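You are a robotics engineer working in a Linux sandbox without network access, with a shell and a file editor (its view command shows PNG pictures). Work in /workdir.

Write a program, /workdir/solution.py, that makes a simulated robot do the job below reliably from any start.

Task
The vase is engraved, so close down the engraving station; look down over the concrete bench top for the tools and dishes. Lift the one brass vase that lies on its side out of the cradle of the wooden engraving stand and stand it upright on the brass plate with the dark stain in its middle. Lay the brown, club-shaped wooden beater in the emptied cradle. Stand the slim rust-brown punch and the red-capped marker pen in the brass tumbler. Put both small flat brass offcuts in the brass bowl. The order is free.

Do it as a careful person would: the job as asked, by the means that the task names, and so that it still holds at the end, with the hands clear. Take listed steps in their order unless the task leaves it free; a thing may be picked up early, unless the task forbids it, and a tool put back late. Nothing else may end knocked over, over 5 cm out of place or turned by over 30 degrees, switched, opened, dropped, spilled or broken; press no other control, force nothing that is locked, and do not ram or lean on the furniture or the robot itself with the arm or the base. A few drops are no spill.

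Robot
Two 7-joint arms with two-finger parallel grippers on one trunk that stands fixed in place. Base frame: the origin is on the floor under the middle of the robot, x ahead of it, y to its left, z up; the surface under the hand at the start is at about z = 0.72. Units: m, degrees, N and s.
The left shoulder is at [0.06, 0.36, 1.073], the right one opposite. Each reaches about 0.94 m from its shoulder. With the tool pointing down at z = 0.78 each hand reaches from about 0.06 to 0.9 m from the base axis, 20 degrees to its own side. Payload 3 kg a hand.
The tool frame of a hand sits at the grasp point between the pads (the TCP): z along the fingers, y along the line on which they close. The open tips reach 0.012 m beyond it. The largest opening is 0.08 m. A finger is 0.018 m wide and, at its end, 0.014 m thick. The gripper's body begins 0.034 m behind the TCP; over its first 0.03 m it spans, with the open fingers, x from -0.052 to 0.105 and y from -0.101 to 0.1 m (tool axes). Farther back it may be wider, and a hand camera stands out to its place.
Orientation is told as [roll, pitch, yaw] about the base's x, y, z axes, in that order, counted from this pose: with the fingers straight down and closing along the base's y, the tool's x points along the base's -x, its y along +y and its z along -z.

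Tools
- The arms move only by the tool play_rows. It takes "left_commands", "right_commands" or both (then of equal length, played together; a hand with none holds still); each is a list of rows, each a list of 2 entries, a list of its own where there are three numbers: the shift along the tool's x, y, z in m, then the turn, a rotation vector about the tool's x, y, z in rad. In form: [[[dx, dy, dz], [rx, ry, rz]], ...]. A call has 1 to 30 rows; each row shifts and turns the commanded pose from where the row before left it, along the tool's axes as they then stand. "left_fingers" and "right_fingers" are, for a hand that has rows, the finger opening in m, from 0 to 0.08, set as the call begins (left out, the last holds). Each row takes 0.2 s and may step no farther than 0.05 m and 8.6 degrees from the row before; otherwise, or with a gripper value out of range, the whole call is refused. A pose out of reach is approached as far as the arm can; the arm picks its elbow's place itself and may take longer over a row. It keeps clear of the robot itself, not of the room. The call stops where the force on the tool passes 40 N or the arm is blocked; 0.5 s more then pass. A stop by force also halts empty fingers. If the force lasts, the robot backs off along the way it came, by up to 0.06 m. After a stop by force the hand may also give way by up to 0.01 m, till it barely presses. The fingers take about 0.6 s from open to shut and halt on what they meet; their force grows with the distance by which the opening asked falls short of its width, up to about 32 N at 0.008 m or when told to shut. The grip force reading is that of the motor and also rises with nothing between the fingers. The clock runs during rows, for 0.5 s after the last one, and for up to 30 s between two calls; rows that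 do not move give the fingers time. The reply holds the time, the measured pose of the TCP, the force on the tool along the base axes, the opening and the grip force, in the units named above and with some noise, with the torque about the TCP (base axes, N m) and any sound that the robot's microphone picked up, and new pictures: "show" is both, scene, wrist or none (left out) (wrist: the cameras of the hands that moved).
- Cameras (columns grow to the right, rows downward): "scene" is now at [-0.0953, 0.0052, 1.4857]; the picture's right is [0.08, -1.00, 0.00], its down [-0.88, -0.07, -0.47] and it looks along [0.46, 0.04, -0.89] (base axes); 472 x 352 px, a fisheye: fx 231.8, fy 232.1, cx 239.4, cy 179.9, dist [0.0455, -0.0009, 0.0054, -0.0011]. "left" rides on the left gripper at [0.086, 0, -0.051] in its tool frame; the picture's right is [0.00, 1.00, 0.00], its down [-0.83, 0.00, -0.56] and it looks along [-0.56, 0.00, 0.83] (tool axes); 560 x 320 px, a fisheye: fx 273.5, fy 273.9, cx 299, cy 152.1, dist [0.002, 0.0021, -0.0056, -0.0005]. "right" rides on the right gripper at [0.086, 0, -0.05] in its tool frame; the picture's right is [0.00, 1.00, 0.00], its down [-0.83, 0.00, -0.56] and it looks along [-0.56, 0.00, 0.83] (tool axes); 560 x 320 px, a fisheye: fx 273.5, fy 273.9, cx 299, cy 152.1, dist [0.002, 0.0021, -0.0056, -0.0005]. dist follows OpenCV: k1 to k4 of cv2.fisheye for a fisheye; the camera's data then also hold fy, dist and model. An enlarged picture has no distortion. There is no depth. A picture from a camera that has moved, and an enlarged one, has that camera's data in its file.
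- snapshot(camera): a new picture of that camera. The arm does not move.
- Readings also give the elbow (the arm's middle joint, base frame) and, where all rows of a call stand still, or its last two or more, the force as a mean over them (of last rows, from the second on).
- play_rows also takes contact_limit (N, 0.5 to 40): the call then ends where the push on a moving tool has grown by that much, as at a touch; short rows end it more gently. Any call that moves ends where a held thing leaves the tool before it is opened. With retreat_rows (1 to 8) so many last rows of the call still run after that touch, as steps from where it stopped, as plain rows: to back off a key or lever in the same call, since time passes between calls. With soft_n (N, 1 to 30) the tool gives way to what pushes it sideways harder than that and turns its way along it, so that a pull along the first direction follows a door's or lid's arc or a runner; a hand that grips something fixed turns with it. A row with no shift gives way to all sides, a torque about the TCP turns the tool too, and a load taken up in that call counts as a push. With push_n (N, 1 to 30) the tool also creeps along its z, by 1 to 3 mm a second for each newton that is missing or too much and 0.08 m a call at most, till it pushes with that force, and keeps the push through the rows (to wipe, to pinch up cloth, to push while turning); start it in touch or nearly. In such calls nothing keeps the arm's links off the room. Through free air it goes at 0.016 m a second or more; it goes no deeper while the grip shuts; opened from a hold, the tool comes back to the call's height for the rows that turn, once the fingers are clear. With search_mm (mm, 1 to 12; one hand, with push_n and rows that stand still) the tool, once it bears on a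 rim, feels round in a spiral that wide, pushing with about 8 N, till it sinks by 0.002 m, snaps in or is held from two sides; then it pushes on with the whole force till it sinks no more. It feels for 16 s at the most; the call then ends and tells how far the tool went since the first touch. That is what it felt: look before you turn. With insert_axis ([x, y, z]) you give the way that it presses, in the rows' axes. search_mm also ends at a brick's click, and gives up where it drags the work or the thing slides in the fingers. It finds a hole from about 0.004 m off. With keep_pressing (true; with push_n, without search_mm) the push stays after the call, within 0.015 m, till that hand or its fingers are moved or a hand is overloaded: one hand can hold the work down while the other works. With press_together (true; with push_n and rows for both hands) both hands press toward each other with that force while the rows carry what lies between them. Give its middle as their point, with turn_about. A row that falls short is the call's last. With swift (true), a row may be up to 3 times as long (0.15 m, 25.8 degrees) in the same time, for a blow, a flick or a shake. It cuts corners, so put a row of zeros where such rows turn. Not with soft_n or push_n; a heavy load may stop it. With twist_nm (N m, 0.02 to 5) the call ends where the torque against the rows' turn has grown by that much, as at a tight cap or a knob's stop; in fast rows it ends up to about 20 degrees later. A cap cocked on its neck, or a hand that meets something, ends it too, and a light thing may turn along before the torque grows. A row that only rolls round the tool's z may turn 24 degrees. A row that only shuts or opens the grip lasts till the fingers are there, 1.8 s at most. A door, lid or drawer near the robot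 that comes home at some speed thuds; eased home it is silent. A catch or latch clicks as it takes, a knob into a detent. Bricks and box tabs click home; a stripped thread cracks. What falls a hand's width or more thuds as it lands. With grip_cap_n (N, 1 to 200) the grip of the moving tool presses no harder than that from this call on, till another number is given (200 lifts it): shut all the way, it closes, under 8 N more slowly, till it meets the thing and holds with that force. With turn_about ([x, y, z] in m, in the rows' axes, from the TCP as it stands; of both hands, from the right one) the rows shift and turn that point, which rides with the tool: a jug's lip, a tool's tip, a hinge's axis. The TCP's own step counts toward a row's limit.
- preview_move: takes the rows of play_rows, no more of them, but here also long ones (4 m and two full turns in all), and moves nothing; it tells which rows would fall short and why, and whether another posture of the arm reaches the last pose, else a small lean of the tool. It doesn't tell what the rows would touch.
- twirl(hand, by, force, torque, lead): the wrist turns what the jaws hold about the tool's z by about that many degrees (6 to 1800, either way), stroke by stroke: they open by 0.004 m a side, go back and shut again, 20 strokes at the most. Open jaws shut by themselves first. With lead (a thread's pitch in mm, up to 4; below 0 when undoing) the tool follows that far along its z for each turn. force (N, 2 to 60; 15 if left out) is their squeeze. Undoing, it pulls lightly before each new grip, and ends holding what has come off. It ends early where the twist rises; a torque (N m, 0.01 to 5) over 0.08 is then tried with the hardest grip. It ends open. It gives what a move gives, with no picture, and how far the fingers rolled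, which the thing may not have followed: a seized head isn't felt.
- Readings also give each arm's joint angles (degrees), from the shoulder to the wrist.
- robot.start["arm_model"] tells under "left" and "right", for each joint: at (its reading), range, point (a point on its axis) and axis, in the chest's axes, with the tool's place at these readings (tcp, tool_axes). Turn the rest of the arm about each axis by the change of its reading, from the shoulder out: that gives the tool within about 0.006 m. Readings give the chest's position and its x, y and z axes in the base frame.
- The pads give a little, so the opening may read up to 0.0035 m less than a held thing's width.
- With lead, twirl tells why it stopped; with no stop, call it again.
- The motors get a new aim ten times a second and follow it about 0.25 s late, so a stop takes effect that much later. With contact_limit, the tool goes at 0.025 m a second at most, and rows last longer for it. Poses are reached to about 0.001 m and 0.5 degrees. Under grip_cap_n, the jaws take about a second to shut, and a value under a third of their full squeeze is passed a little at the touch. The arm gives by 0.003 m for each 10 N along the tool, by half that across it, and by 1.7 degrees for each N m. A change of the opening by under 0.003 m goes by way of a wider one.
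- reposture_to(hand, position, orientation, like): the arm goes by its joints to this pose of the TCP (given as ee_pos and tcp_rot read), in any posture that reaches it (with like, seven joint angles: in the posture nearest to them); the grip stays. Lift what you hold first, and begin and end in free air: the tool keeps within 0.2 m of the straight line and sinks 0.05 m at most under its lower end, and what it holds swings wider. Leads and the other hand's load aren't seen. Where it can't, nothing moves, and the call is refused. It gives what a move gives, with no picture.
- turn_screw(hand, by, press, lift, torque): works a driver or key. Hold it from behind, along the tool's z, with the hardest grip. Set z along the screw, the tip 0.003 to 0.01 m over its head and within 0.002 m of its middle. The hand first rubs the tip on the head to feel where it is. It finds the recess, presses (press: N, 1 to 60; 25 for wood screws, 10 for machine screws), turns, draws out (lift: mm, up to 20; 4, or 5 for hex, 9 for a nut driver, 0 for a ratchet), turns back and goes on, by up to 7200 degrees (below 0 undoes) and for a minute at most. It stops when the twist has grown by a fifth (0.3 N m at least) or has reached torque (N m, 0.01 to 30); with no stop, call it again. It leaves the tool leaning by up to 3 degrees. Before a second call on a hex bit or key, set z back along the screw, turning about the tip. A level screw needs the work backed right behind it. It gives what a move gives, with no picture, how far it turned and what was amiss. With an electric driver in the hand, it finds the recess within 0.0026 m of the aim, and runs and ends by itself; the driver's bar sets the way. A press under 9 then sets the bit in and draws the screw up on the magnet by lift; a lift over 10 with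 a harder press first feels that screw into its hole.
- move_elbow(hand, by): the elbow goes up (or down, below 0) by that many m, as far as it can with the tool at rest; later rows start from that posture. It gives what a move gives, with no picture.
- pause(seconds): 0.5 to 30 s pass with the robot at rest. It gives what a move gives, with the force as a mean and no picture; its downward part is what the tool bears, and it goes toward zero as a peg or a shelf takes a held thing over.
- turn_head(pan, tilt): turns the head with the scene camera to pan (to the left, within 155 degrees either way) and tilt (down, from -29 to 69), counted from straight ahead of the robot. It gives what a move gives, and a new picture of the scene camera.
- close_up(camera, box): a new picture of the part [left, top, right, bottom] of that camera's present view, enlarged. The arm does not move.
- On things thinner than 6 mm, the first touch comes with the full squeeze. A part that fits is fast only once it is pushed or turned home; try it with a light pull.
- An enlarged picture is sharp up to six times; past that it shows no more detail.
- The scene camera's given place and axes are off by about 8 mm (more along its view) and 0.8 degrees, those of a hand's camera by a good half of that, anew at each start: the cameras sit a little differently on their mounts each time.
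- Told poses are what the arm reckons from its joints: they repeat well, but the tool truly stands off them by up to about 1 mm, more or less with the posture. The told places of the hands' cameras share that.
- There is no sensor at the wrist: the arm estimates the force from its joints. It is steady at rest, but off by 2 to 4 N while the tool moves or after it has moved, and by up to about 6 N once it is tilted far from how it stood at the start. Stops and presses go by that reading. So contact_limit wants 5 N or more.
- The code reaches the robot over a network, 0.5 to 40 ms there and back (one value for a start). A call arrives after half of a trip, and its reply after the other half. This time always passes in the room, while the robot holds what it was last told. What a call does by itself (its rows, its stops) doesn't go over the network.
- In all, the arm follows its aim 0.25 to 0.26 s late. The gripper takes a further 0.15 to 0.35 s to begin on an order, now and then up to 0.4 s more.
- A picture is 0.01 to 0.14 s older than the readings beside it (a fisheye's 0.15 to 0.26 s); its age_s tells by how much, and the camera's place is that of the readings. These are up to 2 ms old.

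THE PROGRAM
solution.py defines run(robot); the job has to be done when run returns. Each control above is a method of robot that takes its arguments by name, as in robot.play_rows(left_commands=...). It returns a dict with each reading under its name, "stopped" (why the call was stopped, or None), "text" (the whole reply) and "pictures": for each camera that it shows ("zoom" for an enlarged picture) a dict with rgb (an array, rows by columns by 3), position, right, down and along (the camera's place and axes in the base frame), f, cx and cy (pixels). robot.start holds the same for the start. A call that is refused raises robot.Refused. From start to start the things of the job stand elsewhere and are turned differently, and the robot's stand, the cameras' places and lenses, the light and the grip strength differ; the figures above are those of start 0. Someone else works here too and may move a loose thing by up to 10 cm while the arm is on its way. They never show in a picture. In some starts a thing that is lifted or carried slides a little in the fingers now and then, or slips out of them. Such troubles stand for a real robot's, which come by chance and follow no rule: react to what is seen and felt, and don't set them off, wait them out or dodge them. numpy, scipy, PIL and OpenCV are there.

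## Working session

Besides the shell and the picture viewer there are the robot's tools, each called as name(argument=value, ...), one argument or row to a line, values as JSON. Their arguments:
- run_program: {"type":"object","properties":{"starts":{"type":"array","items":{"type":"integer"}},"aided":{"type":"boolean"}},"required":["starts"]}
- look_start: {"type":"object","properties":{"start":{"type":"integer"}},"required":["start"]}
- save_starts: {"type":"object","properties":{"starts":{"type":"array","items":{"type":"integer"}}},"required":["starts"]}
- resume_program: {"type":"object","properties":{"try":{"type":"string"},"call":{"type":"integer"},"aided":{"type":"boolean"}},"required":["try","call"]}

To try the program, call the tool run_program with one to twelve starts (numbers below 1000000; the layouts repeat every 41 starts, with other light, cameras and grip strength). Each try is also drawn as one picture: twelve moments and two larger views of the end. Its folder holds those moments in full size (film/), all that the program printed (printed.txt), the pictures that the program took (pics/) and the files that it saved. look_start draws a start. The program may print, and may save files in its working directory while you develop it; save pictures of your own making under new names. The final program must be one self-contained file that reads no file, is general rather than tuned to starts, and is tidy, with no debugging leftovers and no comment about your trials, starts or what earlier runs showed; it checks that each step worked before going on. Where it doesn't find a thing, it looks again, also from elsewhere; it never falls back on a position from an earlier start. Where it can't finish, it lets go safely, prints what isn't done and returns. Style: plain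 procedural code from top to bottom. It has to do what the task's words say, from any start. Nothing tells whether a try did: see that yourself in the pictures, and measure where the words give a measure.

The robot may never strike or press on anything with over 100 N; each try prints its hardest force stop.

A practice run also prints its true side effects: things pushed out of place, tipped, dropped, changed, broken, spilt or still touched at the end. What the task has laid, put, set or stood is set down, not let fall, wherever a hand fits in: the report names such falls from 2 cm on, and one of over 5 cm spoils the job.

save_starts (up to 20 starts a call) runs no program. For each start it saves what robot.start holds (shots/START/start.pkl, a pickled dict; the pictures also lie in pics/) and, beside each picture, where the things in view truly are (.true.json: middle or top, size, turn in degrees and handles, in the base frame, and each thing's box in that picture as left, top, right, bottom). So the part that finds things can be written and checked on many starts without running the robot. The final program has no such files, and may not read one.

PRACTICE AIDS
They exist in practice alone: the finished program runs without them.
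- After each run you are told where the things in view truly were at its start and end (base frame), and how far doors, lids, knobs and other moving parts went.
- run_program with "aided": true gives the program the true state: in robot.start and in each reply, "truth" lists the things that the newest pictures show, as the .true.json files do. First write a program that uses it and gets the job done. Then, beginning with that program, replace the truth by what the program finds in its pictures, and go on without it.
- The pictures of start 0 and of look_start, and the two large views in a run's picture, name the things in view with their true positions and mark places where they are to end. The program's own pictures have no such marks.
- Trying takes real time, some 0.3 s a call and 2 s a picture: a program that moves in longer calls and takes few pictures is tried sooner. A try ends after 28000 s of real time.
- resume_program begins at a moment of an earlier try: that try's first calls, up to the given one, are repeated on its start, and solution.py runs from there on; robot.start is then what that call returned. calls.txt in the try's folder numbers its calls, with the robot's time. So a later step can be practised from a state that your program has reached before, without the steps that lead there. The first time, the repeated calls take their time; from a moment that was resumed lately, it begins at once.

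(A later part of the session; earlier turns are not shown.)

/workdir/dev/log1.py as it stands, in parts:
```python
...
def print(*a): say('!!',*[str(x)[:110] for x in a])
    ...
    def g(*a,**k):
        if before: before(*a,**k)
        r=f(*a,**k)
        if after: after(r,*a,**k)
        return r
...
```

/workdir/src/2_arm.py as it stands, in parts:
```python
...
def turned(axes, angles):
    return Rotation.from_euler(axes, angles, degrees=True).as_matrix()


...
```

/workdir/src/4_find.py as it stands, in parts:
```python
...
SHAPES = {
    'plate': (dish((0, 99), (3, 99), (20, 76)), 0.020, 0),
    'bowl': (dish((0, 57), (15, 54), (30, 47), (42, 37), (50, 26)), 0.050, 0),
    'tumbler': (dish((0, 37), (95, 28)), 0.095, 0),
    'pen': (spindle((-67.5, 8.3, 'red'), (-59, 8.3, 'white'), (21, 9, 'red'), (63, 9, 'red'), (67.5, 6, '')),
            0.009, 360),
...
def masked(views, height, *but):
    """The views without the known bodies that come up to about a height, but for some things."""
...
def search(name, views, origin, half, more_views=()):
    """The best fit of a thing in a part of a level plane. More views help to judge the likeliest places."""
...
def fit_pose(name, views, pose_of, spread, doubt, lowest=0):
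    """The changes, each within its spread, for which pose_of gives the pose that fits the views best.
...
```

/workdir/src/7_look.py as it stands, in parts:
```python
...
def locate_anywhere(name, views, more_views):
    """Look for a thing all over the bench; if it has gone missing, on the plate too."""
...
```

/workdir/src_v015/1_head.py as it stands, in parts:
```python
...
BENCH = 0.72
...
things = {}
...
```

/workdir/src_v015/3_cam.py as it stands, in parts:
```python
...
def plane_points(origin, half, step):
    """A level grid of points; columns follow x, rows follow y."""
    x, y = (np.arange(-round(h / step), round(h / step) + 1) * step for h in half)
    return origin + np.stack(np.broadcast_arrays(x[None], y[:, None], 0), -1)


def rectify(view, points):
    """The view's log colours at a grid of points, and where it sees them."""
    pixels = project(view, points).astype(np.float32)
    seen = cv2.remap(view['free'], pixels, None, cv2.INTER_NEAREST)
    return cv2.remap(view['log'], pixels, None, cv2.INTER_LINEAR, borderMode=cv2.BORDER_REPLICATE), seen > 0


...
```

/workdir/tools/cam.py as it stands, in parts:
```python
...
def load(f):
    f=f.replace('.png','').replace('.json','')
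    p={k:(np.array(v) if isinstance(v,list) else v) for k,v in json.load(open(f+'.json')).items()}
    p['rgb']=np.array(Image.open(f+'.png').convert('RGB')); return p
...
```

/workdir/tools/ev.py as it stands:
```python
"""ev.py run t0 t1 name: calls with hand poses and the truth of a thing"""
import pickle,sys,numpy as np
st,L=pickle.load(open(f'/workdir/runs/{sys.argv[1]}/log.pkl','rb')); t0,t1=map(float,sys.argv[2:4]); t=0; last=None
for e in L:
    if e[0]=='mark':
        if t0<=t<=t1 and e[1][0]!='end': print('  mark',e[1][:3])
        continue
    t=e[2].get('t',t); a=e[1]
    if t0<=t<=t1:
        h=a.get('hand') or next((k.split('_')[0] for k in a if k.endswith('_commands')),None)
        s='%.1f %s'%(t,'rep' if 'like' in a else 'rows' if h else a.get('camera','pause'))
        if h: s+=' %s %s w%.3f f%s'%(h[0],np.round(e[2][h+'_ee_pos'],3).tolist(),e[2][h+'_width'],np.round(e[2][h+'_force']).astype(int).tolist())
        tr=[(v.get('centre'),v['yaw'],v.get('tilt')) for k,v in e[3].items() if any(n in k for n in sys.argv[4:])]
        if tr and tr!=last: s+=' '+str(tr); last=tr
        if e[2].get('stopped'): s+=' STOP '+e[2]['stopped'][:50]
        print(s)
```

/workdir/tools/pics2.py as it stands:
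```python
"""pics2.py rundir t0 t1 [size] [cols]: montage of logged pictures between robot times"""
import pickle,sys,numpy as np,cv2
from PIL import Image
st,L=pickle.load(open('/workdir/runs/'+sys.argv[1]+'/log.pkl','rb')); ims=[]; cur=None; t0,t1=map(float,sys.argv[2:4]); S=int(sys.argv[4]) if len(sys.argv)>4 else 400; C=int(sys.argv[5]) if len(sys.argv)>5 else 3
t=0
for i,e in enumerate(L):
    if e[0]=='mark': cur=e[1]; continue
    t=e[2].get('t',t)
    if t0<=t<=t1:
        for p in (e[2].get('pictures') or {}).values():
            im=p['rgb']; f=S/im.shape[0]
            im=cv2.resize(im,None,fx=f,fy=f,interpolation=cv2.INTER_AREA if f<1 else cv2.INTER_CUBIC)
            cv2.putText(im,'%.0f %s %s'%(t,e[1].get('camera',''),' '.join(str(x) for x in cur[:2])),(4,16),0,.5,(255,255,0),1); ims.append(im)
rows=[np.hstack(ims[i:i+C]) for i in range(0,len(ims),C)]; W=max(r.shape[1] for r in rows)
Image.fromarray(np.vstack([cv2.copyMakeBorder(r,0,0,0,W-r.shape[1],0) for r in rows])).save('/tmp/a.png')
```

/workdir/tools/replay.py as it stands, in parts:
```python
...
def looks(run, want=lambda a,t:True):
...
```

run_program(
  starts=[208,209,210,211,212,213,214,215],
  aided=true,
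)

```text
start 208: the program ran to its end; ended at 653 s after 337 calls; force stops 0; side effects: none; picture: runs/022_start208/film.png
truly, at the start (base frame, m): unfinished brass vase middle [0.777, 0.11, 1.067], turned -77.0 degrees; tarnished brass plate middle [0.5, -0.161, 0.73], turned 175.0 degrees; wooden beater middle [0.43, 0.29, 0.736], turned 0.0 degrees; stand cradle top [0.777, 0.11, 1.03], turned -77.0 degrees; marker pen middle [0.2, 0.155, 0.729], turned -89.0 degrees; brass tumbler middle [0.376, 0.097, 0.768], turned -166.0 degrees; engraving stand middle [0.782, 0.107, 0.889], turned -90.0 degrees; engraving punch middle [0.291, 0.057, 0.724], turned -91.0 degrees; brass offcut middle [0.398, -0.334, 0.724], turned 93.0 degrees; brass bowl middle [0.241, -0.256, 0.745], turned 11.0 degrees; brass offcut middle [0.37, -0.442, 0.724], turned 78.0 degrees; rail nut middle [0.734, 0.03, 1.019], turned to 0.0 degrees (shut 0.0, open 1440.0)
truly, at the end (base frame, m): unfinished brass vase middle [0.502, -0.159, 0.875], turned -111.0 degrees; tarnished brass plate middle [0.5, -0.161, 0.73], turned 175.0 degrees; wooden beater middle [0.756, 0.104, 1.064], turned 14.0 degrees; stand cradle top [0.777, 0.11, 1.03], turned -77.0 degrees; marker pen middle [0.379, 0.088, 0.791], turned -109.0 degrees; brass tumbler middle [0.376, 0.097, 0.768], turned -166.0 degrees; engraving stand middle [0.782, 0.107, 0.889], turned -90.0 degrees; engraving punch middle [0.371, 0.114, 0.779], turned -66.0 degrees; brass offcut middle [0.239, -0.259, 0.738], turned 82.0 degrees; brass bowl middle [0.241, -0.256, 0.745], turned 11.0 degrees; finished brass vase middle [0.437, 0.631, 0.878], turned -65.0 degrees
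truly, parts that move: rail nut turns from 0 (shut) to 1440 (open) degrees: 0 at the start, 0 to 0 on the way, 0 at the end; rail nut turns from 0 (shut) to 1440 (open) degrees: 0 at the start, 0 to 0 on the way, 0 at the end; washer slides from 0 (shut) to 6 (open) mm: -0 at the start, -0 to -0 on the way, -0 at the end; rail nut turns from 0 (shut) to 1440 (open) degrees: 0 at the start, 0 to 0 on the way, 0 at the end
11 survey vase:1 crad:1 plat:2 bowl:2 tumb:1 beat:2 pen:2 firs:3 seco:1 punc:1 
11 > first offcut left  3.8 [11, -29, 17, -1, 10] real 105
88 > second offcut left  1.3 [2, -14, 0, 1, 10] real 215
133 > punch left SPOT 2.1 [9, -40, 0, -1, 10] real 290
194 > punch right  1.3 [-49, 29, 0, 1, 10] real 395
243 hold punch 8->8 dp -7 0.009
264 > pen right  1.8 [52, -18, 0, 1, 10] real 527
302 DROP [0.312, 0.174, 0.878]
306 lies [0.307, 0.191, 0.729] -166.0
306 !! test drop
306 !! the pen slipped out of the fingers
326 survey vase:2 crad:1 plat:2 bowl:1 tumb:1 beat:3 firs:2 seco:4 punc:2 pen:2 
326 > pen right  1.4 [53, -24, 0, -1, 10] real 686
392 DROP [0.329, 0.069, 0.92]
396 lies [0.348, -0.144, 0.729] 102.0
396 !! test drop
396 !! the pen slipped out of the fingers
415 survey vase:0 crad:1 plat:2 bowl:2 tumb:1 beat:2 firs:1 seco:5 punc:3 pen:2 
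415 > pen left  1.3 [54, -17, 0, 1, 10] real 895
505 > vase right  1.9 [-43, 25, 0, 1, 8] real 1042
573 > beater right  2.1 [-23, 25, 0, 1, 10] real 1173
653 survey vase:2 crad:1 plat:2 bowl:1 tumb:1 beat:2 firs:2 seco:4 punc:3 pen:2 
653 real 1336 6

start 209: the program ran to its end; ended at 697 s after 347 calls; force stops 0; side effects: none; picture: runs/022_start209/film.png
truly, at the start (base frame, m): unfinished brass vase middle [0.777, 0.21, 1.067], turned -77.0 degrees; tarnished brass plate middle [0.47, -0.02, 0.73], turned -90.0 degrees; wooden beater middle [0.459, 0.43, 0.736], turned -6.0 degrees; stand cradle top [0.777, 0.21, 1.03], turned -77.0 degrees; marker pen middle [0.215, 0.136, 0.729], turned -96.0 degrees; brass tumbler middle [0.335, 0.289, 0.768], turned 3.0 degrees; engraving stand middle [0.782, 0.207, 0.889], turned -90.0 degrees; engraving punch middle [0.291, 0.157, 0.724], turned -91.0 degrees; brass offcut middle [0.284, 0.034, 0.724], turned 123.0 degrees; brass bowl middle [0.258, -0.247, 0.745], turned -134.0 degrees; brass offcut middle [0.345, -0.402, 0.724], turned -150.0 degrees; rail nut middle [0.734, 0.13, 1.019], turned to 0.0 degrees (shut 0.0, open 1440.0)
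truly, at the end (base frame, m): unfinished brass vase middle [0.467, -0.022, 0.875], turned 47.0 degrees; tarnished brass plate middle [0.47, -0.02, 0.73], turned -90.0 degrees; wooden beater middle [0.767, 0.207, 1.063], turned -167.0 degrees; stand cradle top [0.777, 0.21, 1.03], turned -77.0 degrees; marker pen middle [0.334, 0.27, 0.792], turned 74.0 degrees; brass tumbler middle [0.335, 0.29, 0.768], turned 1.0 degrees; engraving stand middle [0.782, 0.207, 0.889], turned -90.0 degrees; engraving punch middle [0.328, 0.309, 0.78], turned -74.0 degrees; brass offcut middle [0.258, -0.247, 0.739], turned 95.0 degrees; brass bowl middle [0.258, -0.247, 0.745], turned -134.0 degrees; brass offcut middle [0.256, -0.245, 0.731], turned -65.0 degrees; finished brass vase middle [0.437, 0.731, 0.878], turned -65.0 degrees
truly, parts that move: rail nut turns from 0 (shut) to 1440 (open) degrees: 0 at the start, 0 to 0 on the way, 0 at the end; washer slides from 0 (shut) to 6 (open) mm: -0 at the start, -0 to -0 on the way, -0 at the end; rail nut turns from 0 (shut) to 1440 (open) degrees: 0 at the start, 0 to 0 on the way, 0 at the end; rail nut turns from 0 (shut) to 1440 (open) degrees: 0 at the start, 0 to 0 on the way, 0 at the end
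11 survey vase:3 crad:3 plat:0 bowl:1 tumb:2 beat:5 pen:3 firs:1 seco:2 punc:1 
11 > first offcut left  3.6 [10, -23, 27, 1, 10] real 116
95 > second offcut left  1.2 [-6, 8, 0, -1, 10] real 241
146 > punch right SPOT 2.3 [9, 7, 0, 1, 10] real 333
210 > punch right  3.8 [-45, 7, 0, 1, 10] real 432
250 OFF beater:7
272 > pen right  1.8 [-52, 15, 0, -1, 10] real 552
283 OFF beater:7
314 DROP [0.393, 0.243, 0.979]
317 lies [0.449, 0.358, 0.729] -52.0
317 !! test drop
317 !! the pen slipped out of the fingers
336 survey vase:3 crad:3 plat:0 bowl:0 tumb:1 beat:4 firs:1 seco:0 punc:3 pen:3 
336 > vase left  4.9 [-43, 25, 0, 1, 8] real 790
424 > beater left  2.6 [9, -8, 0, -1, 10] real 1017
504 hold beater 5->5 dp 0 0.037
516 > pen left  5.6 [-53, 41, 0, 1, 5] real 1165
541 DROP [0.417, 0.399, 0.788]
556 lies [0.448, 0.358, 0.729] -52.0
556 !! test drop
556 !! the pen slipped out of the fingers
574 survey vase:2 crad:3 plat:0 bowl:1 tumb:1 beat:4 firs:1 seco:0 punc:3 pen:3 
574 > pen left  5.5 [-55, 26, 0, 1, 5] real 1309
604 TARGET MOVE pen [0.056, 0.013, 0.001]
610 > pen left  3.5 [-51, 15, 0, -1, 10] real 1349
697 survey vase:2 crad:3 plat:1 bowl:1 tumb:2 beat:5 firs:2 seco:0 punc:3 pen:2 
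697 real 1505 6

start 210: the program ran to its end; ended at 513 s after 263 calls; force stops 0; side effects: marker is still touched; picture: runs/022_start210/film.png
truly, at the start (base frame, m): unfinished brass vase middle [0.777, 0.111, 1.067], turned -77.0 degrees; tarnished brass plate middle [0.47, -0.12, 0.73], turned -90.0 degrees; wooden beater middle [0.444, 0.317, 0.736], turned -162.0 degrees; stand cradle top [0.777, 0.11, 1.03], turned -77.0 degrees; marker pen middle [0.238, 0.246, 0.729], turned -89.0 degrees; brass tumbler middle [0.411, 0.07, 0.768], turned 162.0 degrees; engraving stand middle [0.782, 0.107, 0.889], turned -90.0 degrees; engraving punch middle [0.291, 0.058, 0.724], turned -91.0 degrees; brass offcut middle [0.216, -0.062, 0.724], turned -55.0 degrees; brass bowl middle [0.322, -0.41, 0.745], turned -72.0 degrees; brass offcut middle [0.394, -0.276, 0.724], turned -30.0 degrees; rail nut middle [0.734, 0.03, 1.019], turned to 0.0 degrees (shut 0.0, open 1440.0)
truly, at the end (base frame, m): unfinished brass vase middle [0.471, -0.121, 0.875], turned -103.0 degrees; tarnished brass plate middle [0.47, -0.12, 0.73], turned -90.0 degrees; wooden beater middle [0.757, 0.105, 1.065], turned -167.0 degrees; stand cradle top [0.777, 0.11, 1.03], turned -77.0 degrees; marker pen middle [0.211, 0.135, 0.74], turned -173.0 degrees; brass tumbler middle [0.411, 0.07, 0.768], turned 162.0 degrees; engraving stand middle [0.782, 0.107, 0.889], turned -90.0 degrees; engraving punch middle [0.409, 0.089, 0.78], turned -84.0 degrees; brass offcut middle [0.322, -0.412, 0.74], turned -171.0 degrees; brass bowl middle [0.322, -0.41, 0.745], turned -72.0 degrees; brass offcut middle [0.321, -0.411, 0.732], turned 9.0 degrees; finished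 brass vase middle [0.437, 0.631, 0.878], turned -65.0 degrees
truly, parts that move: rail nut turns from 0 (shut) to 1440 (open) degrees: 0 at the start, 0 to 0 on the way, 0 at the end; washer slides from 0 (shut) to 6 (open) mm: -0 at the start, -0 to -0 on the way, -0 at the end; rail nut turns from 0 (shut) to 1440 (open) degrees: 0 at the start, 0 to 0 on the way, 0 at the end; rail nut turns from 0 (shut) to 1440 (open) degrees: 0 at the start, 0 to 0 on the way, 0 at the end; rail nut turns from 0 (shut) to 1440 (open) degrees: -0 at the start, -0 to -0 on the way, -0 at the end
11 survey vase:2 crad:2 plat:2 bowl:2 tumb:1 beat:2 pen:0 firs:1 seco:2 punc:2 
11 > first offcut right  5.2 [-6, 25, 24, 1, 10] real 126
80 > second offcut right  3.9 [12, -30, 0, -1, 10] real 215
131 > punch right  2.7 [-49, 41, 0, 1, 10] real 299
197 > pen right  1.5 [51, -18, 0, 1, 10] real 430
236 DROP [0.307, 0.13, 0.938]
240 lies [0.2, 0.134, 0.741] -174.0
240 !! test drop
240 !! the pen slipped out of the fingers
259 survey vase:4 crad:2 plat:2 bowl:2 tumb:1 beat:2 firs:3 seco:1 punc:1 MISSING pen
302 survey vase:4 crad:2 plat:2 bowl:2 tumb:1 beat:2 firs:3 seco:1 punc:1 MISSING pen
343 survey vase:2 crad:2 plat:2 bowl:2 tumb:1 beat:3 firs:2 seco:1 punc:1 MISSING pen
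343 > vase right  2.2 [-43, 25, 0, 1, 8] real 904
430 > beater right  2.3 [10, -28, 0, -1, 10] real 1054
513 survey vase:2 crad:2 plat:1 bowl:1 tumb:0 beat:3 firs:2 seco:0 punc:1 MISSING pen
513 !! Not done: the pen has not been put in its place, the tumbler.
513 real 1277 5

start 211: the program ran to its end; ended at 751 s after 382 calls; force stops 0; side effects: none; picture: runs/022_start211/film.png
truly, at the start (base frame, m): unfinished brass vase middle [0.777, 0.211, 1.067], turned -77.0 degrees; tarnished brass plate middle [0.521, -0.041, 0.73], turned -2.0 degrees; wooden beater middle [0.43, 0.39, 0.736], turned 0.0 degrees; stand cradle top [0.777, 0.21, 1.03], turned -77.0 degrees; marker pen middle [0.351, 0.303, 0.729], turned -10.0 degrees; brass tumbler middle [0.407, 0.194, 0.768], turned -167.0 degrees; engraving stand middle [0.782, 0.207, 0.889], turned -90.0 degrees; engraving punch middle [0.291, 0.158, 0.724], turned -91.0 degrees; brass offcut middle [0.233, -0.091, 0.724], turned -102.0 degrees; brass bowl middle [0.324, -0.303, 0.745], turned 173.0 degrees; brass offcut middle [0.359, -0.124, 0.724], turned -116.0 degrees; rail nut middle [0.734, 0.13, 1.019], turned to 0.0 degrees (shut 0.0, open 1440.0)
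truly, at the end (base frame, m): unfinished brass vase middle [0.519, -0.04, 0.875], turned -155.0 degrees; tarnished brass plate middle [0.521, -0.041, 0.73], turned -2.0 degrees; wooden beater middle [0.784, 0.212, 1.059], turned -167.0 degrees; stand cradle top [0.777, 0.21, 1.03], turned -77.0 degrees; marker pen middle [0.41, 0.203, 0.791], turned 53.0 degrees; brass tumbler middle [0.407, 0.194, 0.768], turned -167.0 degrees; engraving stand middle [0.782, 0.207, 0.889], turned -90.0 degrees; brass offcut middle [0.326, -0.302, 0.741], turned -55.0 degrees; brass bowl middle [0.324, -0.303, 0.745], turned 173.0 degrees; brass offcut middle [0.326, -0.302, 0.733], turned -62.0 degrees; finished brass vase middle [0.437, 0.731, 0.878], turned -65.0 degrees
truly, parts that move: rail nut turns from 0 (shut) to 1440 (open) degrees: 0 at the start, 0 to 0 on the way, 0 at the end; washer slides from 0 (shut) to 6 (open) mm: -0 at the start, -0 to -0 on the way, -0 at the end; rail nut turns from 0 (shut) to 1440 (open) degrees: 0 at the start, 0 to 0 on the way, 0 at the end; rail nut turns from 0 (shut) to 1440 (open) degrees: 0 at the start, 0 to 0 on the way, 0 at the end; rail nut turns from 0 (shut) to 1440 (open) degrees: -0 at the start, -0 to -0 on the way, 0 at the end
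11 survey vase:2 crad:2 plat:1 bowl:3 tumb:0 beat:0 pen:1 firs:2 seco:2 punc:1 
11 > first offcut left  1.3 [-2, -3, 0, 1, 10] real 129
92 > second offcut left  1.6 [-1, 10, 0, 1, 10] real 241
140 > punch right SPOT 2.5 [14, -20, 0, 1, 10] real 324
201 > punch left  1.9 [-48, 20, 0, 1, 10] real 418
268 > pen right  3.9 [-51, 15, 0, 1, 10] real 533
288 OFF tumbler:12
321 DROP [0.3, 0.305, 0.935]
325 lies [0.241, 0.383, 0.729] -54.0
325 !! test drop
325 !! the pen slipped out of the fingers
342 survey vase:1 crad:2 plat:2 bowl:2 tumb:1 beat:1 firs:1 seco:2 punc:4 pen:1 
342 > pen right  2.8 [53, -32, 0, -1, 10] real 750
412 DROP [0.354, 0.336, 0.871]
416 lies [0.191, 0.327, 0.728] -68.0
416 !! test drop
416 !! the pen slipped out of the fingers
436 survey vase:1 crad:2 plat:1 bowl:2 tumb:0 beat:1 firs:1 seco:2 punc:4 pen:0 
436 > pen right  1.5 [52, -21, 0, 1, 10] real 977
527 > vase left SPOT 3.5 [-43, 25, 0, 1, 8] real 1129
584 hold vase 5->2 dp -2 0.033
596 > vase right  3.6 [-43, 25, 0, 1, 8] real 1241
669 > beater left  3.4 [-32, -17, 0, -1, 10] real 1365
720 hold beater 1->7 dp 1 0.037
751 survey vase:1 crad:2 plat:2 bowl:2 tumb:0 beat:2 firs:1 seco:2 punc:5 pen:5 
751 real 1513 6

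start 212: the program ran to its end; ended at 593 s after 314 calls; force stops 0; side effects: none; picture: runs/022_start212/film.png
truly, at the start (base frame, m): unfinished brass vase middle [0.777, 0.111, 1.067], turned -77.0 degrees; tarnished brass plate middle [0.47, -0.12, 0.73], turned -90.0 degrees; wooden beater middle [0.452, 0.318, 0.736], turned -170.0 degrees; stand cradle top [0.777, 0.11, 1.03], turned -77.0 degrees; marker pen middle [0.259, 0.194, 0.729], turned 49.0 degrees; brass tumbler middle [0.367, 0.05, 0.768], turned -18.0 degrees; engraving stand middle [0.782, 0.107, 0.889], turned -90.0 degrees; engraving punch middle [0.291, 0.058, 0.724], turned -91.0 degrees; brass offcut middle [0.453, -0.275, 0.724], turned -43.0 degrees; brass bowl middle [0.35, -0.483, 0.745], turned -58.0 degrees; brass offcut middle [0.432, -0.349, 0.724], turned 103.0 degrees; rail nut middle [0.734, 0.03, 1.019], turned to 0.0 degrees (shut 0.0, open 1440.0)
truly, at the end (base frame, m): unfinished brass vase middle [0.469, -0.117, 0.875], turned -108.0 degrees; tarnished brass plate middle [0.47, -0.12, 0.73], turned -90.0 degrees; wooden beater middle [0.771, 0.109, 1.061], turned 13.0 degrees; stand cradle top [0.777, 0.11, 1.03], turned -77.0 degrees; marker pen middle [0.375, 0.041, 0.791], turned 138.0 degrees; brass tumbler middle [0.367, 0.05, 0.768], turned -18.0 degrees; engraving stand middle [0.782, 0.107, 0.889], turned -90.0 degrees; brass offcut middle [0.348, -0.485, 0.739], turned -3.0 degrees; brass bowl middle [0.35, -0.483, 0.745], turned -58.0 degrees; brass offcut middle [0.348, -0.482, 0.731], turned -13.0 degrees; finished brass vase middle [0.437, 0.631, 0.878], turned -65.0 degrees
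truly, parts that move: rail nut turns from 0 (shut) to 1440 (open) degrees: 0 at the start, 0 to 0 on the way, 0 at the end; washer slides from 0 (shut) to 6 (open) mm: -0 at the start, -0 to -0 on the way, -0 at the end; rail nut turns from 0 (shut) to 1440 (open) degrees: 0 at the start, 0 to 0 on the way, 0 at the end; rail nut turns from 0 (shut) to 1440 (open) degrees: 0 at the start, 0 to 0 on the way, 0 at the end; rail nut turns from 0 (shut) to 1440 (open) degrees: 0 at the start, 0 to 0 on the way, 0 at the end
11 survey vase:3 crad:2 plat:2 bowl:1 tumb:1 beat:2 pen:1 firs:2 seco:2 punc:2 
11 > first offcut right  3.6 [-3, -9, 0, -1, 10] real 128
83 > second offcut right  2.4 [2, 11, 0, -1, 10] real 225
127 > punch right  2.2 [-47, 29, 0, 1, 10] real 294
192 > pen right  2.1 [-50, 27, 0, 1, 10] real 413
238 DROP [0.392, 0.154, 0.984]
241 lies [0.254, 0.211, 0.728] -20.0
241 !! test drop
241 !! the pen slipped out of the fingers
260 survey vase:3 crad:2 plat:2 bowl:1 tumb:0 beat:2 firs:1 seco:5 punc:2 pen:1 
260 > pen right  1.7 [53, -16, 0, 1, 10] real 581
327 DROP [0.34, 0.175, 0.907]
330 lies [0.326, 0.23, 0.728] -82.0
330 !! test drop
330 !! the pen slipped out of the fingers
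350 survey vase:4 crad:2 plat:2 bowl:1 tumb:1 beat:2 firs:1 seco:5 punc:2 pen:2 
350 > pen right  4.3 [53, -10, 0, -1, 10] real 775
445 > vase right  2.2 [-43, 25, 0, 1, 8] real 944
509 > beater left  2.2 [0, 20, 0, 1, 10] real 1054
593 survey vase:3 crad:2 plat:2 bowl:1 tumb:1 beat:4 firs:1 seco:5 punc:2 pen:0 
593 real 1223 6

start 213: the program ran to its end; ended at 738 s after 370 calls; force stops 0; side effects: none; picture: runs/022_start213/film.png
truly, at the start (base frame, m): unfinished brass vase middle [0.877, 0.21, 1.067], turned -77.0 degrees; tarnished brass plate middle [0.61, -0.168, 0.73], turned 3.0 degrees; wooden beater middle [0.53, 0.39, 0.736], turned 0.0 degrees; stand cradle top [0.877, 0.21, 1.03], turned -77.0 degrees; marker pen middle [0.487, 0.185, 0.729], turned 175.0 degrees; brass tumbler middle [0.492, 0.282, 0.768], turned 119.0 degrees; engraving stand middle [0.882, 0.207, 0.889], turned -90.0 degrees; engraving punch middle [0.391, 0.157, 0.724], turned -91.0 degrees; brass offcut middle [0.563, 0.11, 0.724], turned 34.0 degrees; brass bowl middle [0.384, -0.24, 0.745], turned -47.0 degrees; brass offcut middle [0.525, -0.362, 0.724], turned -145.0 degrees; rail nut middle [0.834, 0.13, 1.019], turned to 0.0 degrees (shut 0.0, open 1440.0)
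truly, at the end (base frame, m): unfinished brass vase middle [0.605, -0.168, 0.875], turned 34.0 degrees; tarnished brass plate middle [0.61, -0.168, 0.73], turned 3.0 degrees; wooden beater middle [0.874, 0.208, 1.061], turned -167.0 degrees; stand cradle top [0.877, 0.21, 1.03], turned -77.0 degrees; marker pen middle [0.494, 0.296, 0.791], turned -22.0 degrees; brass tumbler middle [0.492, 0.282, 0.768], turned 119.0 degrees; engraving stand middle [0.882, 0.207, 0.889], turned -90.0 degrees; brass bowl middle [0.384, -0.24, 0.745], turned -47.0 degrees; brass offcut middle [0.381, -0.241, 0.736], turned -151.0 degrees
truly, parts that move: rail nut turns from 0 (shut) to 1440 (open) degrees: 0 at the start, 0 to 0 on the way, -0 at the end; washer slides from 0 (shut) to 6 (open) mm: -0 at the start, -0 to -0 on the way, -0 at the end; rail nut turns from 0 (shut) to 1440 (open) degrees: 0 at the start, 0 to 0 on the way, 0 at the end; rail nut turns from 0 (shut) to 1440 (open) degrees: 0 at the start, 0 to 0 on the way, 0 at the end
11 survey vase:2 crad:2 plat:1 bowl:1 tumb:1 beat:3 pen:1 firs:1 seco:2 punc:1 
11 > first offcut left  1.3 [2, 15, 0, -1, 10] real 131
96 > second offcut right  1.2 [2, 7, 0, -1, 10] real 239
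149 > punch right SPOT 1.4 [12, 1, 0, 1, 10] real 324
203 > punch left  2.1 [-47, 28, 0, 1, 10] real 412
277 > pen right  1.7 [55, -41, 0, -1, 10] real 547
320 DROP [0.51, 0.159, 0.853]
324 lies [0.56, 0.136, 0.73] 156.0
324 !! test drop
324 !! the pen slipped out of the fingers
345 survey vase:4 crad:2 plat:1 bowl:1 tumb:1 beat:3 firs:3 seco:5 punc:2 pen:0 
345 > pen left  5.7 [45, -6, 0, 1, 10] real 767
383 OFF tumbler:6
409 DROP [0.524, 0.128, 0.839]
413 lies [0.568, 0.116, 0.73] 166.0
413 !! test drop
413 !! the pen slipped out of the fingers
433 survey vase:3 crad:2 plat:1 bowl:1 tumb:1 beat:3 firs:3 seco:4 punc:2 pen:1 
433 > pen right  3.1 [56, -5, 0, 1, 10] real 978
518 > vase left  3.9 [-43, 25, 0, 1, 8] real 1106
584 > beater left SPOT 6.7 [13, -11, 0, 1, 10] real 1273
662 > beater left  2.8 [11, -26, 0, -1, 10] real 1376
738 survey vase:1 crad:2 plat:1 bowl:1 tumb:1 beat:2 firs:3 seco:4 punc:3 pen:2 
738 real 1523 6

start 214: the program ran to its end; ended at 660 s after 333 calls; force stops 0; side effects: none; picture: runs/022_start214/film.png
truly, at the start (base frame, m): unfinished brass vase middle [0.777, 0.311, 1.067], turned -77.0 degrees; tarnished brass plate middle [0.47, 0.08, 0.73], turned -90.0 degrees; wooden beater middle [0.43, 0.49, 0.736], turned 0.0 degrees; marker pen middle [0.325, 0.221, 0.729], turned -86.0 degrees; brass tumbler middle [0.318, 0.375, 0.768], turned 82.0 degrees; engraving stand middle [0.782, 0.307, 0.889], turned -90.0 degrees; engraving punch middle [0.291, 0.258, 0.724], turned -91.0 degrees; brass offcut middle [0.226, -0.032, 0.724], turned 6.0 degrees; brass bowl middle [0.366, -0.116, 0.745], turned -11.0 degrees; brass offcut middle [0.273, -0.236, 0.724], turned -178.0 degrees
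truly, at the end (base frame, m): unfinished brass vase middle [0.47, 0.078, 0.875], turned -151.0 degrees; tarnished brass plate middle [0.47, 0.08, 0.73], turned -90.0 degrees; wooden beater middle [0.776, 0.31, 1.061], turned -167.0 degrees; stand cradle top [0.777, 0.31, 1.03], turned -77.0 degrees; marker pen middle [0.331, 0.357, 0.792], turned -65.0 degrees; brass tumbler middle [0.318, 0.375, 0.768], turned 82.0 degrees; engraving stand middle [0.782, 0.307, 0.889], turned -90.0 degrees; engraving punch middle [0.307, 0.39, 0.78], turned -52.0 degrees; brass offcut middle [0.368, -0.116, 0.74], turned 12.0 degrees; brass bowl middle [0.366, -0.116, 0.745], turned -11.0 degrees
truly, parts that move: washer slides from 0 (shut) to 6 (open) mm: -0 at the start, -0 to -0 on the way, -0 at the end; rail nut turns from 0 (shut) to 1440 (open) degrees: 0 at the start, 0 to 0 on the way, 0 at the end; rail nut turns from 0 (shut) to 1440 (open) degrees: 0 at the start, 0 to 0 on the way, 0 at the end; rail nut turns from 0 (shut) to 1440 (open) degrees: 0 at the start, 0 to 0 on the way, 0 at the end
12 survey vase:1 crad:0 plat:1 bowl:0 tumb:1 beat:1 pen:1 firs:0 seco:2 punc:1 
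12 > first offcut left  1.1 [0, 10, 0, 1, 10] real 120
92 > second offcut left  1.1 [-4, 11, 0, 1, 10] real 241
140 > punch right SPOT 6.5 [-47, -20, 0, 1, 10] real 345
222 > punch right  2.3 [-48, 28, 0, 1, 10] real 476
283 > pen right  1.0 [53, -17, 0, 1, 10] real 601
318 DROP [0.331, 0.182, 0.84]
322 lies [0.357, 0.229, 0.729] -124.0
322 !! test drop
322 !! the pen slipped out of the fingers
341 survey vase:2 crad:1 plat:2 bowl:0 tumb:1 beat:2 firs:1 seco:1 punc:2 pen:1 
341 > pen right  1.0 [54, -16, 0, 1, 10] real 809
401 DROP [0.353, 0.217, 0.877]
404 lies [0.396, 0.252, 0.73] -141.0
404 !! test drop
404 !! the pen slipped out of the fingers
424 survey vase:2 crad:1 plat:1 bowl:0 tumb:1 beat:2 firs:1 seco:1 punc:2 pen:1 
424 > pen right  1.0 [49, -20, 0, -1, 10] real 1002
514 > vase left  2.9 [-43, 25, 0, 1, 8] real 1135
576 > beater left  2.5 [-7, -11, 0, -1, 10] real 1240
629 hold beater 6->5 dp 3 0.037
660 survey vase:1 crad:1 plat:1 bowl:0 tumb:1 beat:4 firs:0 seco:2 punc:2 pen:3 
660 real 1430 6

start 215: the program ran to its end; ended at 755 s after 383 calls; force stops 0; side effects: none; picture: runs/022_start215/film.png
truly, at the start (base frame, m): unfinished brass vase middle [0.777, 0.21, 1.067], turned -77.0 degrees; tarnished brass plate middle [0.47, -0.02, 0.73], turned -90.0 degrees; wooden beater middle [0.485, 0.417, 0.736], turned -14.0 degrees; stand cradle top [0.777, 0.21, 1.03], turned -77.0 degrees; marker pen middle [0.376, 0.16, 0.729], turned 145.0 degrees; brass tumbler middle [0.412, 0.28, 0.768], turned -153.0 degrees; engraving stand middle [0.782, 0.207, 0.889], turned -90.0 degrees; engraving punch middle [0.291, 0.157, 0.724], turned -91.0 degrees; brass offcut middle [0.274, -0.111, 0.724], turned 2.0 degrees;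 brass bowl middle [0.37, -0.336, 0.745], turned -5.0 degrees; brass offcut middle [0.443, -0.161, 0.724], turned -45.0 degrees; rail nut middle [0.734, 0.13, 1.019], turned to 0.0 degrees (shut 0.0, open 1440.0)
truly, at the end (base frame, m): unfinished brass vase middle [0.468, -0.024, 0.875], turned 51.0 degrees; tarnished brass plate middle [0.47, -0.02, 0.73], turned -90.0 degrees; wooden beater middle [0.773, 0.208, 1.061], turned 13.0 degrees; marker pen middle [0.414, 0.268, 0.791], turned -74.0 degrees; brass tumbler middle [0.412, 0.28, 0.768], turned -153.0 degrees; engraving stand middle [0.782, 0.207, 0.889], turned -90.0 degrees; brass offcut middle [0.369, -0.337, 0.739], turned -41.0 degrees; brass bowl middle [0.37, -0.336, 0.745], turned -5.0 degrees; brass offcut middle [0.372, -0.338, 0.731], turned -46.0 degrees; finished brass vase middle [0.437, 0.731, 0.878], turned -65.0 degrees
truly, parts that move: rail nut turns from 0 (shut) to 1440 (open) degrees: 0 at the start, 0 to 0 on the way, 0 at the end; rail nut turns from 0 (shut) to 1440 (open) degrees: 0 at the start, 0 to 0 on the way, 0 at the end; washer slides from 0 (shut) to 6 (open) mm: -0 at the start, -0 to -0 on the way, -0 at the end; rail nut turns from 0 (shut) to 1440 (open) degrees: 0 at the start, 0 to 0 on the way, 0 at the end
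11 survey vase:4 crad:4 plat:1 bowl:1 tumb:1 beat:2 pen:1 firs:1 seco:2 punc:1 
11 > first offcut left  1.4 [-5, 4, 0, 1, 10] real 117
89 > second offcut left  1.3 [2, -9, 0, 1, 10] real 230
135 > punch right  5.6 [-50, 10, 0, 1, 10] real 305
166 !! the hand did not get to the punch
186 survey vase:4 crad:4 plat:1 bowl:0 tumb:1 beat:3 pen:1 firs:2 seco:2 punc:1 
186 > punch right  4.9 [-50, 8, 0, 1, 10] real 438
242 !! the hand did not get to the punch
262 survey vase:4 crad:4 plat:1 bowl:0 tumb:1 beat:2 pen:1 firs:1 seco:2 punc:1 
262 > punch right  6.1 [-50, 5, 0, 1, 10] real 571
333 hold punch 6->3 dp -1 0.009
353 > pen left  1.9 [-45, 9, 0, -1, 10] real 727
402 DROP [0.372, 0.162, 0.858]
406 lies [0.358, 0.154, 0.73] -162.0
406 !! test drop
406 !! the pen slipped out of the fingers
425 survey vase:4 crad:4 plat:1 bowl:0 tumb:1 beat:3 firs:1 seco:2 punc:3 pen:2 
425 > pen right  1.8 [53, -17, 0, 1, 10] real 920
489 DROP [0.303, 0.135, 0.837]
493 lies [0.354, 0.158, 0.73] -154.0
493 !! test drop
493 !! the pen slipped out of the fingers
513 survey vase:4 crad:4 plat:0 bowl:1 tumb:1 beat:3 firs:1 seco:2 punc:3 pen:1 
513 > pen right  1.9 [50, -18, 0, 1, 10] real 1098
603 > vase left  3.8 [-43, 25, 0, 1, 8] real 1231
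674 > beater left  4.2 [7, 12, 0, -1, 10] real 1372
755 survey vase:1 crad:4 plat:1 bowl:0 tumb:1 beat:1 firs:1 seco:2 punc:3 pen:3 
755 real 1532 6
```

```bash
cd /workdir; python tools/ev.py 022_start215 148 167 punch pen; python tools/ev.py 022_start215 228 243 punch; python tools/ev.py 022_start215 298 312 punch; python tools/pics2.py 022_start210 250 259 330 4
```

```text
148.4 rep r [0.438, 0.128, 0.995] w0.030 f[0, -1, -1] [([0.376, 0.16, 0.729], 145.0, 0), ([0.291, 0.157, 0.724], -91.0, 89)]
149.6 rep r [0.291, 0.207, 0.835] w0.030 f[0, -2, -2]
  mark ('around', 'punch', 'right')
150.6 pause
150.6 scene
150.6 left
150.6 right
156.4 rows r [0.291, 0.206, 0.835] w0.030 f[-1, -1, -2]
160.9 rows r [0.291, 0.206, 0.747] w0.030 f[0, -2, 0] [([0.376, 0.159, 0.729], 144.0, 1), ([0.291, 0.157, 0.724], -91.0, 89)] STOP stopped in row 7 (right hand): the force on the to
162.4 rows r [0.291, 0.206, 0.747] w0.030 f[0, -2, 0]
166.5 rows r [0.292, 0.206, 0.835] w0.030 f[1, -2, -1] [([0.376, 0.159, 0.729], 144.0, 0), ([0.291, 0.157, 0.724], -91.0, 89)]
231.8 rows r [0.29, 0.207, 0.834] w0.030 f[0, -2, -1] [([0.291, 0.157, 0.724], -91.0, 89)]
236.1 rows r [0.291, 0.207, 0.746] w0.030 f[-2, -2, 1] STOP stopped in row 7 (right hand): the force on the to
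237.7 rows r [0.291, 0.207, 0.746] w0.030 f[-1, -2, 1]
241.7 rows r [0.292, 0.207, 0.835] w0.030 f[0, -1, -2]
298.4 rep r [0.291, 0.207, 0.834] w0.030 f[0, -2, -1] [([0.291, 0.157, 0.724], -91.0, 89)]
  mark ('around', 'punch', 'right')
299.4 pause
299.4 scene
299.4 left
299.4 right
304.5 rows r [0.291, 0.207, 0.834] w0.030 f[-1, -2, -1]
308.7 rows r [0.29, 0.206, 0.742] w0.030 f[-2, -2, -1]
310.4 rows r [0.292, 0.206, 0.734] w0.030 f[-3, 0, 0]
```

View /tmp/a.png

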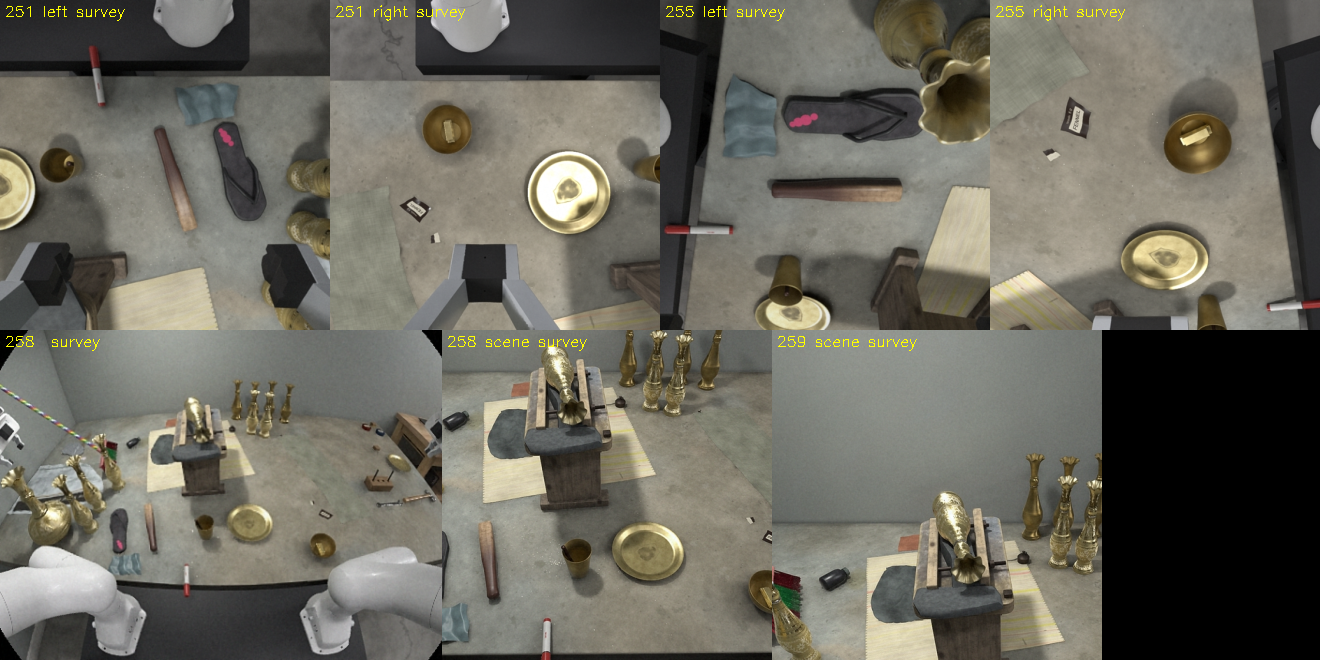

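```bash
cd /workdir && cat > tools/errs.py <<'E'
"""errs.py runs...: error of the noted place of the thing to take / the goal after each close look"""
import pickle,sys,glob,numpy as np
G={'first offcut':'bowl','second offcut':'bowl','punch':'tumbler','pen':'tumbler','vase':'plate'}
for p in sys.argv[1:]:
  out={}
  for f in sorted(glob.glob(f'/workdir/runs/{p}*/log.pkl')):
    st,L=pickle.load(open(f,'rb')); T={}; cur=None
    for e in L:
        if e[0]=='call': T.update(e[3]); continue
        if e[1][0] in('around','goal'): cur=e[1]; continue
        if e[1][0]=='end' and cur:
            n=cur[1] if cur[0]=='around' else None if cur[4] else G.get(cur[1]); cur=None
            if n not in e[2]: continue
            c,A=e[2][n]; t=min((T[k] for k in T if k==n or('offcut' in k and 'offcut' in n)),key=lambda t:np.linalg.norm(t['centre']-c))
            d=(c-t['centre'])*1000; out.setdefault(n[-6:],[]).append((abs(d@A[:,0]),abs(d@A[:,1]),d[2]) if n in G or n=='beater' else (np.hypot(*d[:2]),0,0))
  print(p)
  for n,v in out.items():
    v=np.array(v); print('  %-7s n%3d along med %.1f top %s | across med %.1f top %s'%(n,len(v),np.median(v[:,0]),np.sort(v[:,0])[-3:].round(),np.median(v[:,1]),np.sort(v[:,1])[-3:].round()), ('z %.1f..%.1f'%(v[:,2].min(),v[:,2].max()) if n=='vase' else ''))
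E
python tools/errs.py 015 016 022
```

```text
015
  offcut  n 21 along med 1.8 top [3. 3. 5.] | across med 0.7 top [1. 2. 2.] 
  bowl    n 20 along med 1.3 top [2. 3. 3.] | across med 0.0 top [0. 0. 0.] 
  punch   n 16 along med 1.4 top [2. 2. 3.] | across med 0.9 top [2. 2. 2.] 
  umbler  n 33 along med 0.9 top [3. 3. 3.] | across med 0.0 top [0. 0. 0.] 
  pen     n 14 along med 0.7 top [1. 2. 2.] | across med 1.4 top [2. 2. 3.] 
  vase    n 10 along med 2.2 top [3. 3. 5.] | across med 0.6 top [1. 1. 1.] z -1.2..3.4
  plate   n 10 along med 1.6 top [2. 3. 5.] | across med 0.0 top [0. 0. 0.] 
  beater  n 12 along med 2.0 top [3. 3. 4.] | across med 1.0 top [1. 2. 2.] 
016
  offcut  n 19 along med 1.4 top [3. 3. 3.] | across med 0.6 top [1. 1. 1.] 
  bowl    n 14 along med 0.8 top [2. 2. 2.] | across med 0.0 top [0. 0. 0.] 
  punch   n 18 along med 0.7 top [2. 2. 3.] | across med 1.1 top [2. 2. 2.] 
  pen     n  8 along med 1.0 top [1. 2. 2.] | across med 1.3 top [1. 1. 1.] 
  umbler  n 14 along med 1.0 top [2. 2. 3.] | across med 0.0 top [0. 0. 0.] 
  vase    n 13 along med 1.7 top [2. 3. 4.] | across med 0.6 top [1. 1. 2.] z -2.3..2.6
  plate   n  3 along med 1.9 top [1. 2. 3.] | across med 0.0 top [0. 0. 0.] 
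  beater  n  3 along med 3.1 top [3. 3. 4.] | across med 0.5 top [0. 0. 1.] 
022
  offcut  n 16 along med 1.2 top [2. 3. 3.] | across med 0.8 top [2. 2. 2.] 
  bowl    n 16 along med 1.5 top [3. 3. 4.] | across med 0.0 top [0. 0. 0.] 
  punch   n 15 along med 0.6 top [2. 2. 2.] | across med 0.6 top [1. 1. 2.] 
  umbler  n 15 along med 0.9 top [2. 2. 2.] | across med 0.0 top [0. 0. 0.] 
  pen     n 23 along med 0.8 top [2. 2. 3.] | across med 0.8 top [3. 3. 4.] 
  vase    n  9 along med 1.8 top [2. 3. 3.] | across med 0.8 top [2. 2. 4.] z -0.1..2.0
  plate   n  8 along med 1.5 top [2. 2. 3.] | across med 0.0 top [0. 0. 0.] 
  beater  n  9 along med 2.4 top [3. 5. 5.] | across med 0.8 top [1. 2. 3.] 
```

```bash
cd /workdir && cat > /tmp/t2.py <<'E'
exec(open('/workdir/tools/replay.py').read())
for a,t,V,TR in looks('022_start210',lambda a,t:a[0]=='survey' and 250<t<270):
    # base plate edges at several heights from both top views and side views
    ims=[]
    for v in V[:2]+V[3:]:
        pts=plane_points(np.array([0.15,0,0.74]),(0.07,0.6),0.001); v=dict(v,free=v['free']*0+1); c,s=rectify(v,pts); g=c.mean(2)
        rows=[r for r in range(0,len(g),10) if s[r].all() and g[r,:20].mean()<g[r,-10:].mean()-0.7]
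        xs=[pts[r,np.argmax(g[r]>g[r,:20].mean()+0.25),0] for r in rows]
        if rows: print(v['camera'],'y',pts[rows[0],0,1].round(2),pts[rows[-1],0,1].round(2),'x',np.percentile(xs,[25,50,75]).round(3))
    views,more=V[:3],V[3:]
    t0=time.time(); r=search('pen',views,np.array([0.5,0,0.729]),(0.34,0.72),more); print(r,TR['pen'])
    things['pen']=r[1],turned('z',r[2]); c,A=things['pen']
    ch,sc=fit_pose('pen',V,lambda d:(c+d[:,:3],A@turned('yz',d[:,3:])),[0.03]*3+[25]*2,0.05); print(ch,sc,c+ch[:3],time.time()-t0)
E
python /tmp/t2.py
cat > /tmp/t3.py <<'E'
exec(open('/workdir/tools/replay.py').read())
# scores of the slanted fit where the thing is absent (last survey) and present (first survey)
for run in sys.argv[1:]:
    S=[]
    for a,t,V,TR in looks(run,lambda a,t:a[0]=='survey'):
        if len(done) not in (0,6): continue
        if not done: 
            for n in ('plate','bowl','tumbler'): locate_anywhere(n,V[:3],V[3:])
        o=run[4:]+(' absent ' if done else ' there  ')
        for n in ('pen','punch','beater'):
            keep=things.pop(n,None)
            r=search(n,V[:3],np.array([0.5,0,BENCH+SHAPES[n][1]]),(0.34,0.72),V[3:]); c,A=r[1],turned('z',r[2])
            ch,sc=fit_pose(n,masked(V,BENCH+0.04,n),lambda d:(c+d[:,:3],A@turned('yz',d[:,3:])),[0.03]*3+[25]*2,0.05)
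            o+=' %s %.2f/%.2f'%(n,r[0],sc)+('' if done else ' dz%.0f t%.0f'%(ch[2]*1e3,ch[3]))
            if keep: things[n]=keep
        print(o,flush=True)
E
python /tmp/t3.py 022_start208 022_start209 022_start211 022_start212 > /tmp/o1 & python /tmp/t3.py 022_start213 022_start214 022_start215 015_start127 > /tmp/o2; wait; sort -k2,2 /tmp/o1 /tmp/o2
```

```text
left y -0.1 0.49 x [0.186 0.186 0.186]
right y -0.49 0.09 x [0.186 0.187 0.198]
(np.float32(0.3627235), array([0.2  , 0.129, 0.729]), np.float64(188.61452442407608), np.float32(3.2226138)) {'name': 'marker pen', 'centre': [0.202, 0.134, 0.741], 'size': [0.135, 0.02, 0.018], 'yaw': -174.0, 'tilt': 11, 'foot_top_z': [0.719, 0.763]}
[  0.002   0.002   0.012 -10.707  -2.156] 0.7649389270633308 [0.202 0.131 0.741] 8.477670907974243
start127 absent  pen 0.39/0.37 punch 0.31/0.30 beater 0.26/0.22
start208 absent  pen 0.22/0.38 punch 0.34/0.33 beater 0.28/0.27
start209 absent  pen 0.39/0.37 punch 0.41/0.34 beater 0.25/0.22
start211 absent  pen 0.41/0.38 punch 0.36/0.32 beater 0.25/0.27
start212 absent  pen 0.32/0.33 punch 0.39/0.35 beater 0.23/0.26
start213 absent  pen 0.42/0.35 punch 0.41/0.30 beater 0.16/0.17
start214 absent  pen 0.43/0.34 punch 0.38/0.28 beater 0.25/0.22
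start215 absent  pen 0.41/0.38 punch 0.33/0.26 beater 0.26/0.23
start127 there   pen 0.73/0.83 dz1 t0 punch 0.83/0.74 dz-1 t0 beater 0.70/0.82 dz4 t2
start208 there   pen 0.72/0.80 dz2 t1 punch 0.74/0.71 dz-2 t0 beater 0.70/0.81 dz2 t0
start209 there   pen 0.73/0.84 dz1 t0 punch 0.82/0.74 dz-1 t-1 beater 0.70/0.81 dz3 t2
start211 there   pen 0.73/0.80 dz1 t0 punch 0.82/0.75 dz-0 t-0 beater 0.69/0.79 dz3 t1
start212 there   pen 0.74/0.82 dz1 t-1 punch 0.81/0.75 dz-0 t-0 beater 0.69/0.79 dz2 t0
start213 there   pen 0.78/0.81 dz0 t0 punch 0.85/0.75 dz-1 t-0 beater 0.70/0.81 dz4 t2
start214 there   pen 0.75/0.81 dz1 t-1 punch 0.79/0.71 dz-5 t1 beater 0.64/0.80 dz5 t2
start215 there   pen 0.71/0.79 dz0 t0 punch 0.84/0.74 dz-2 t0 beater 0.68/0.79 dz5 t2
```

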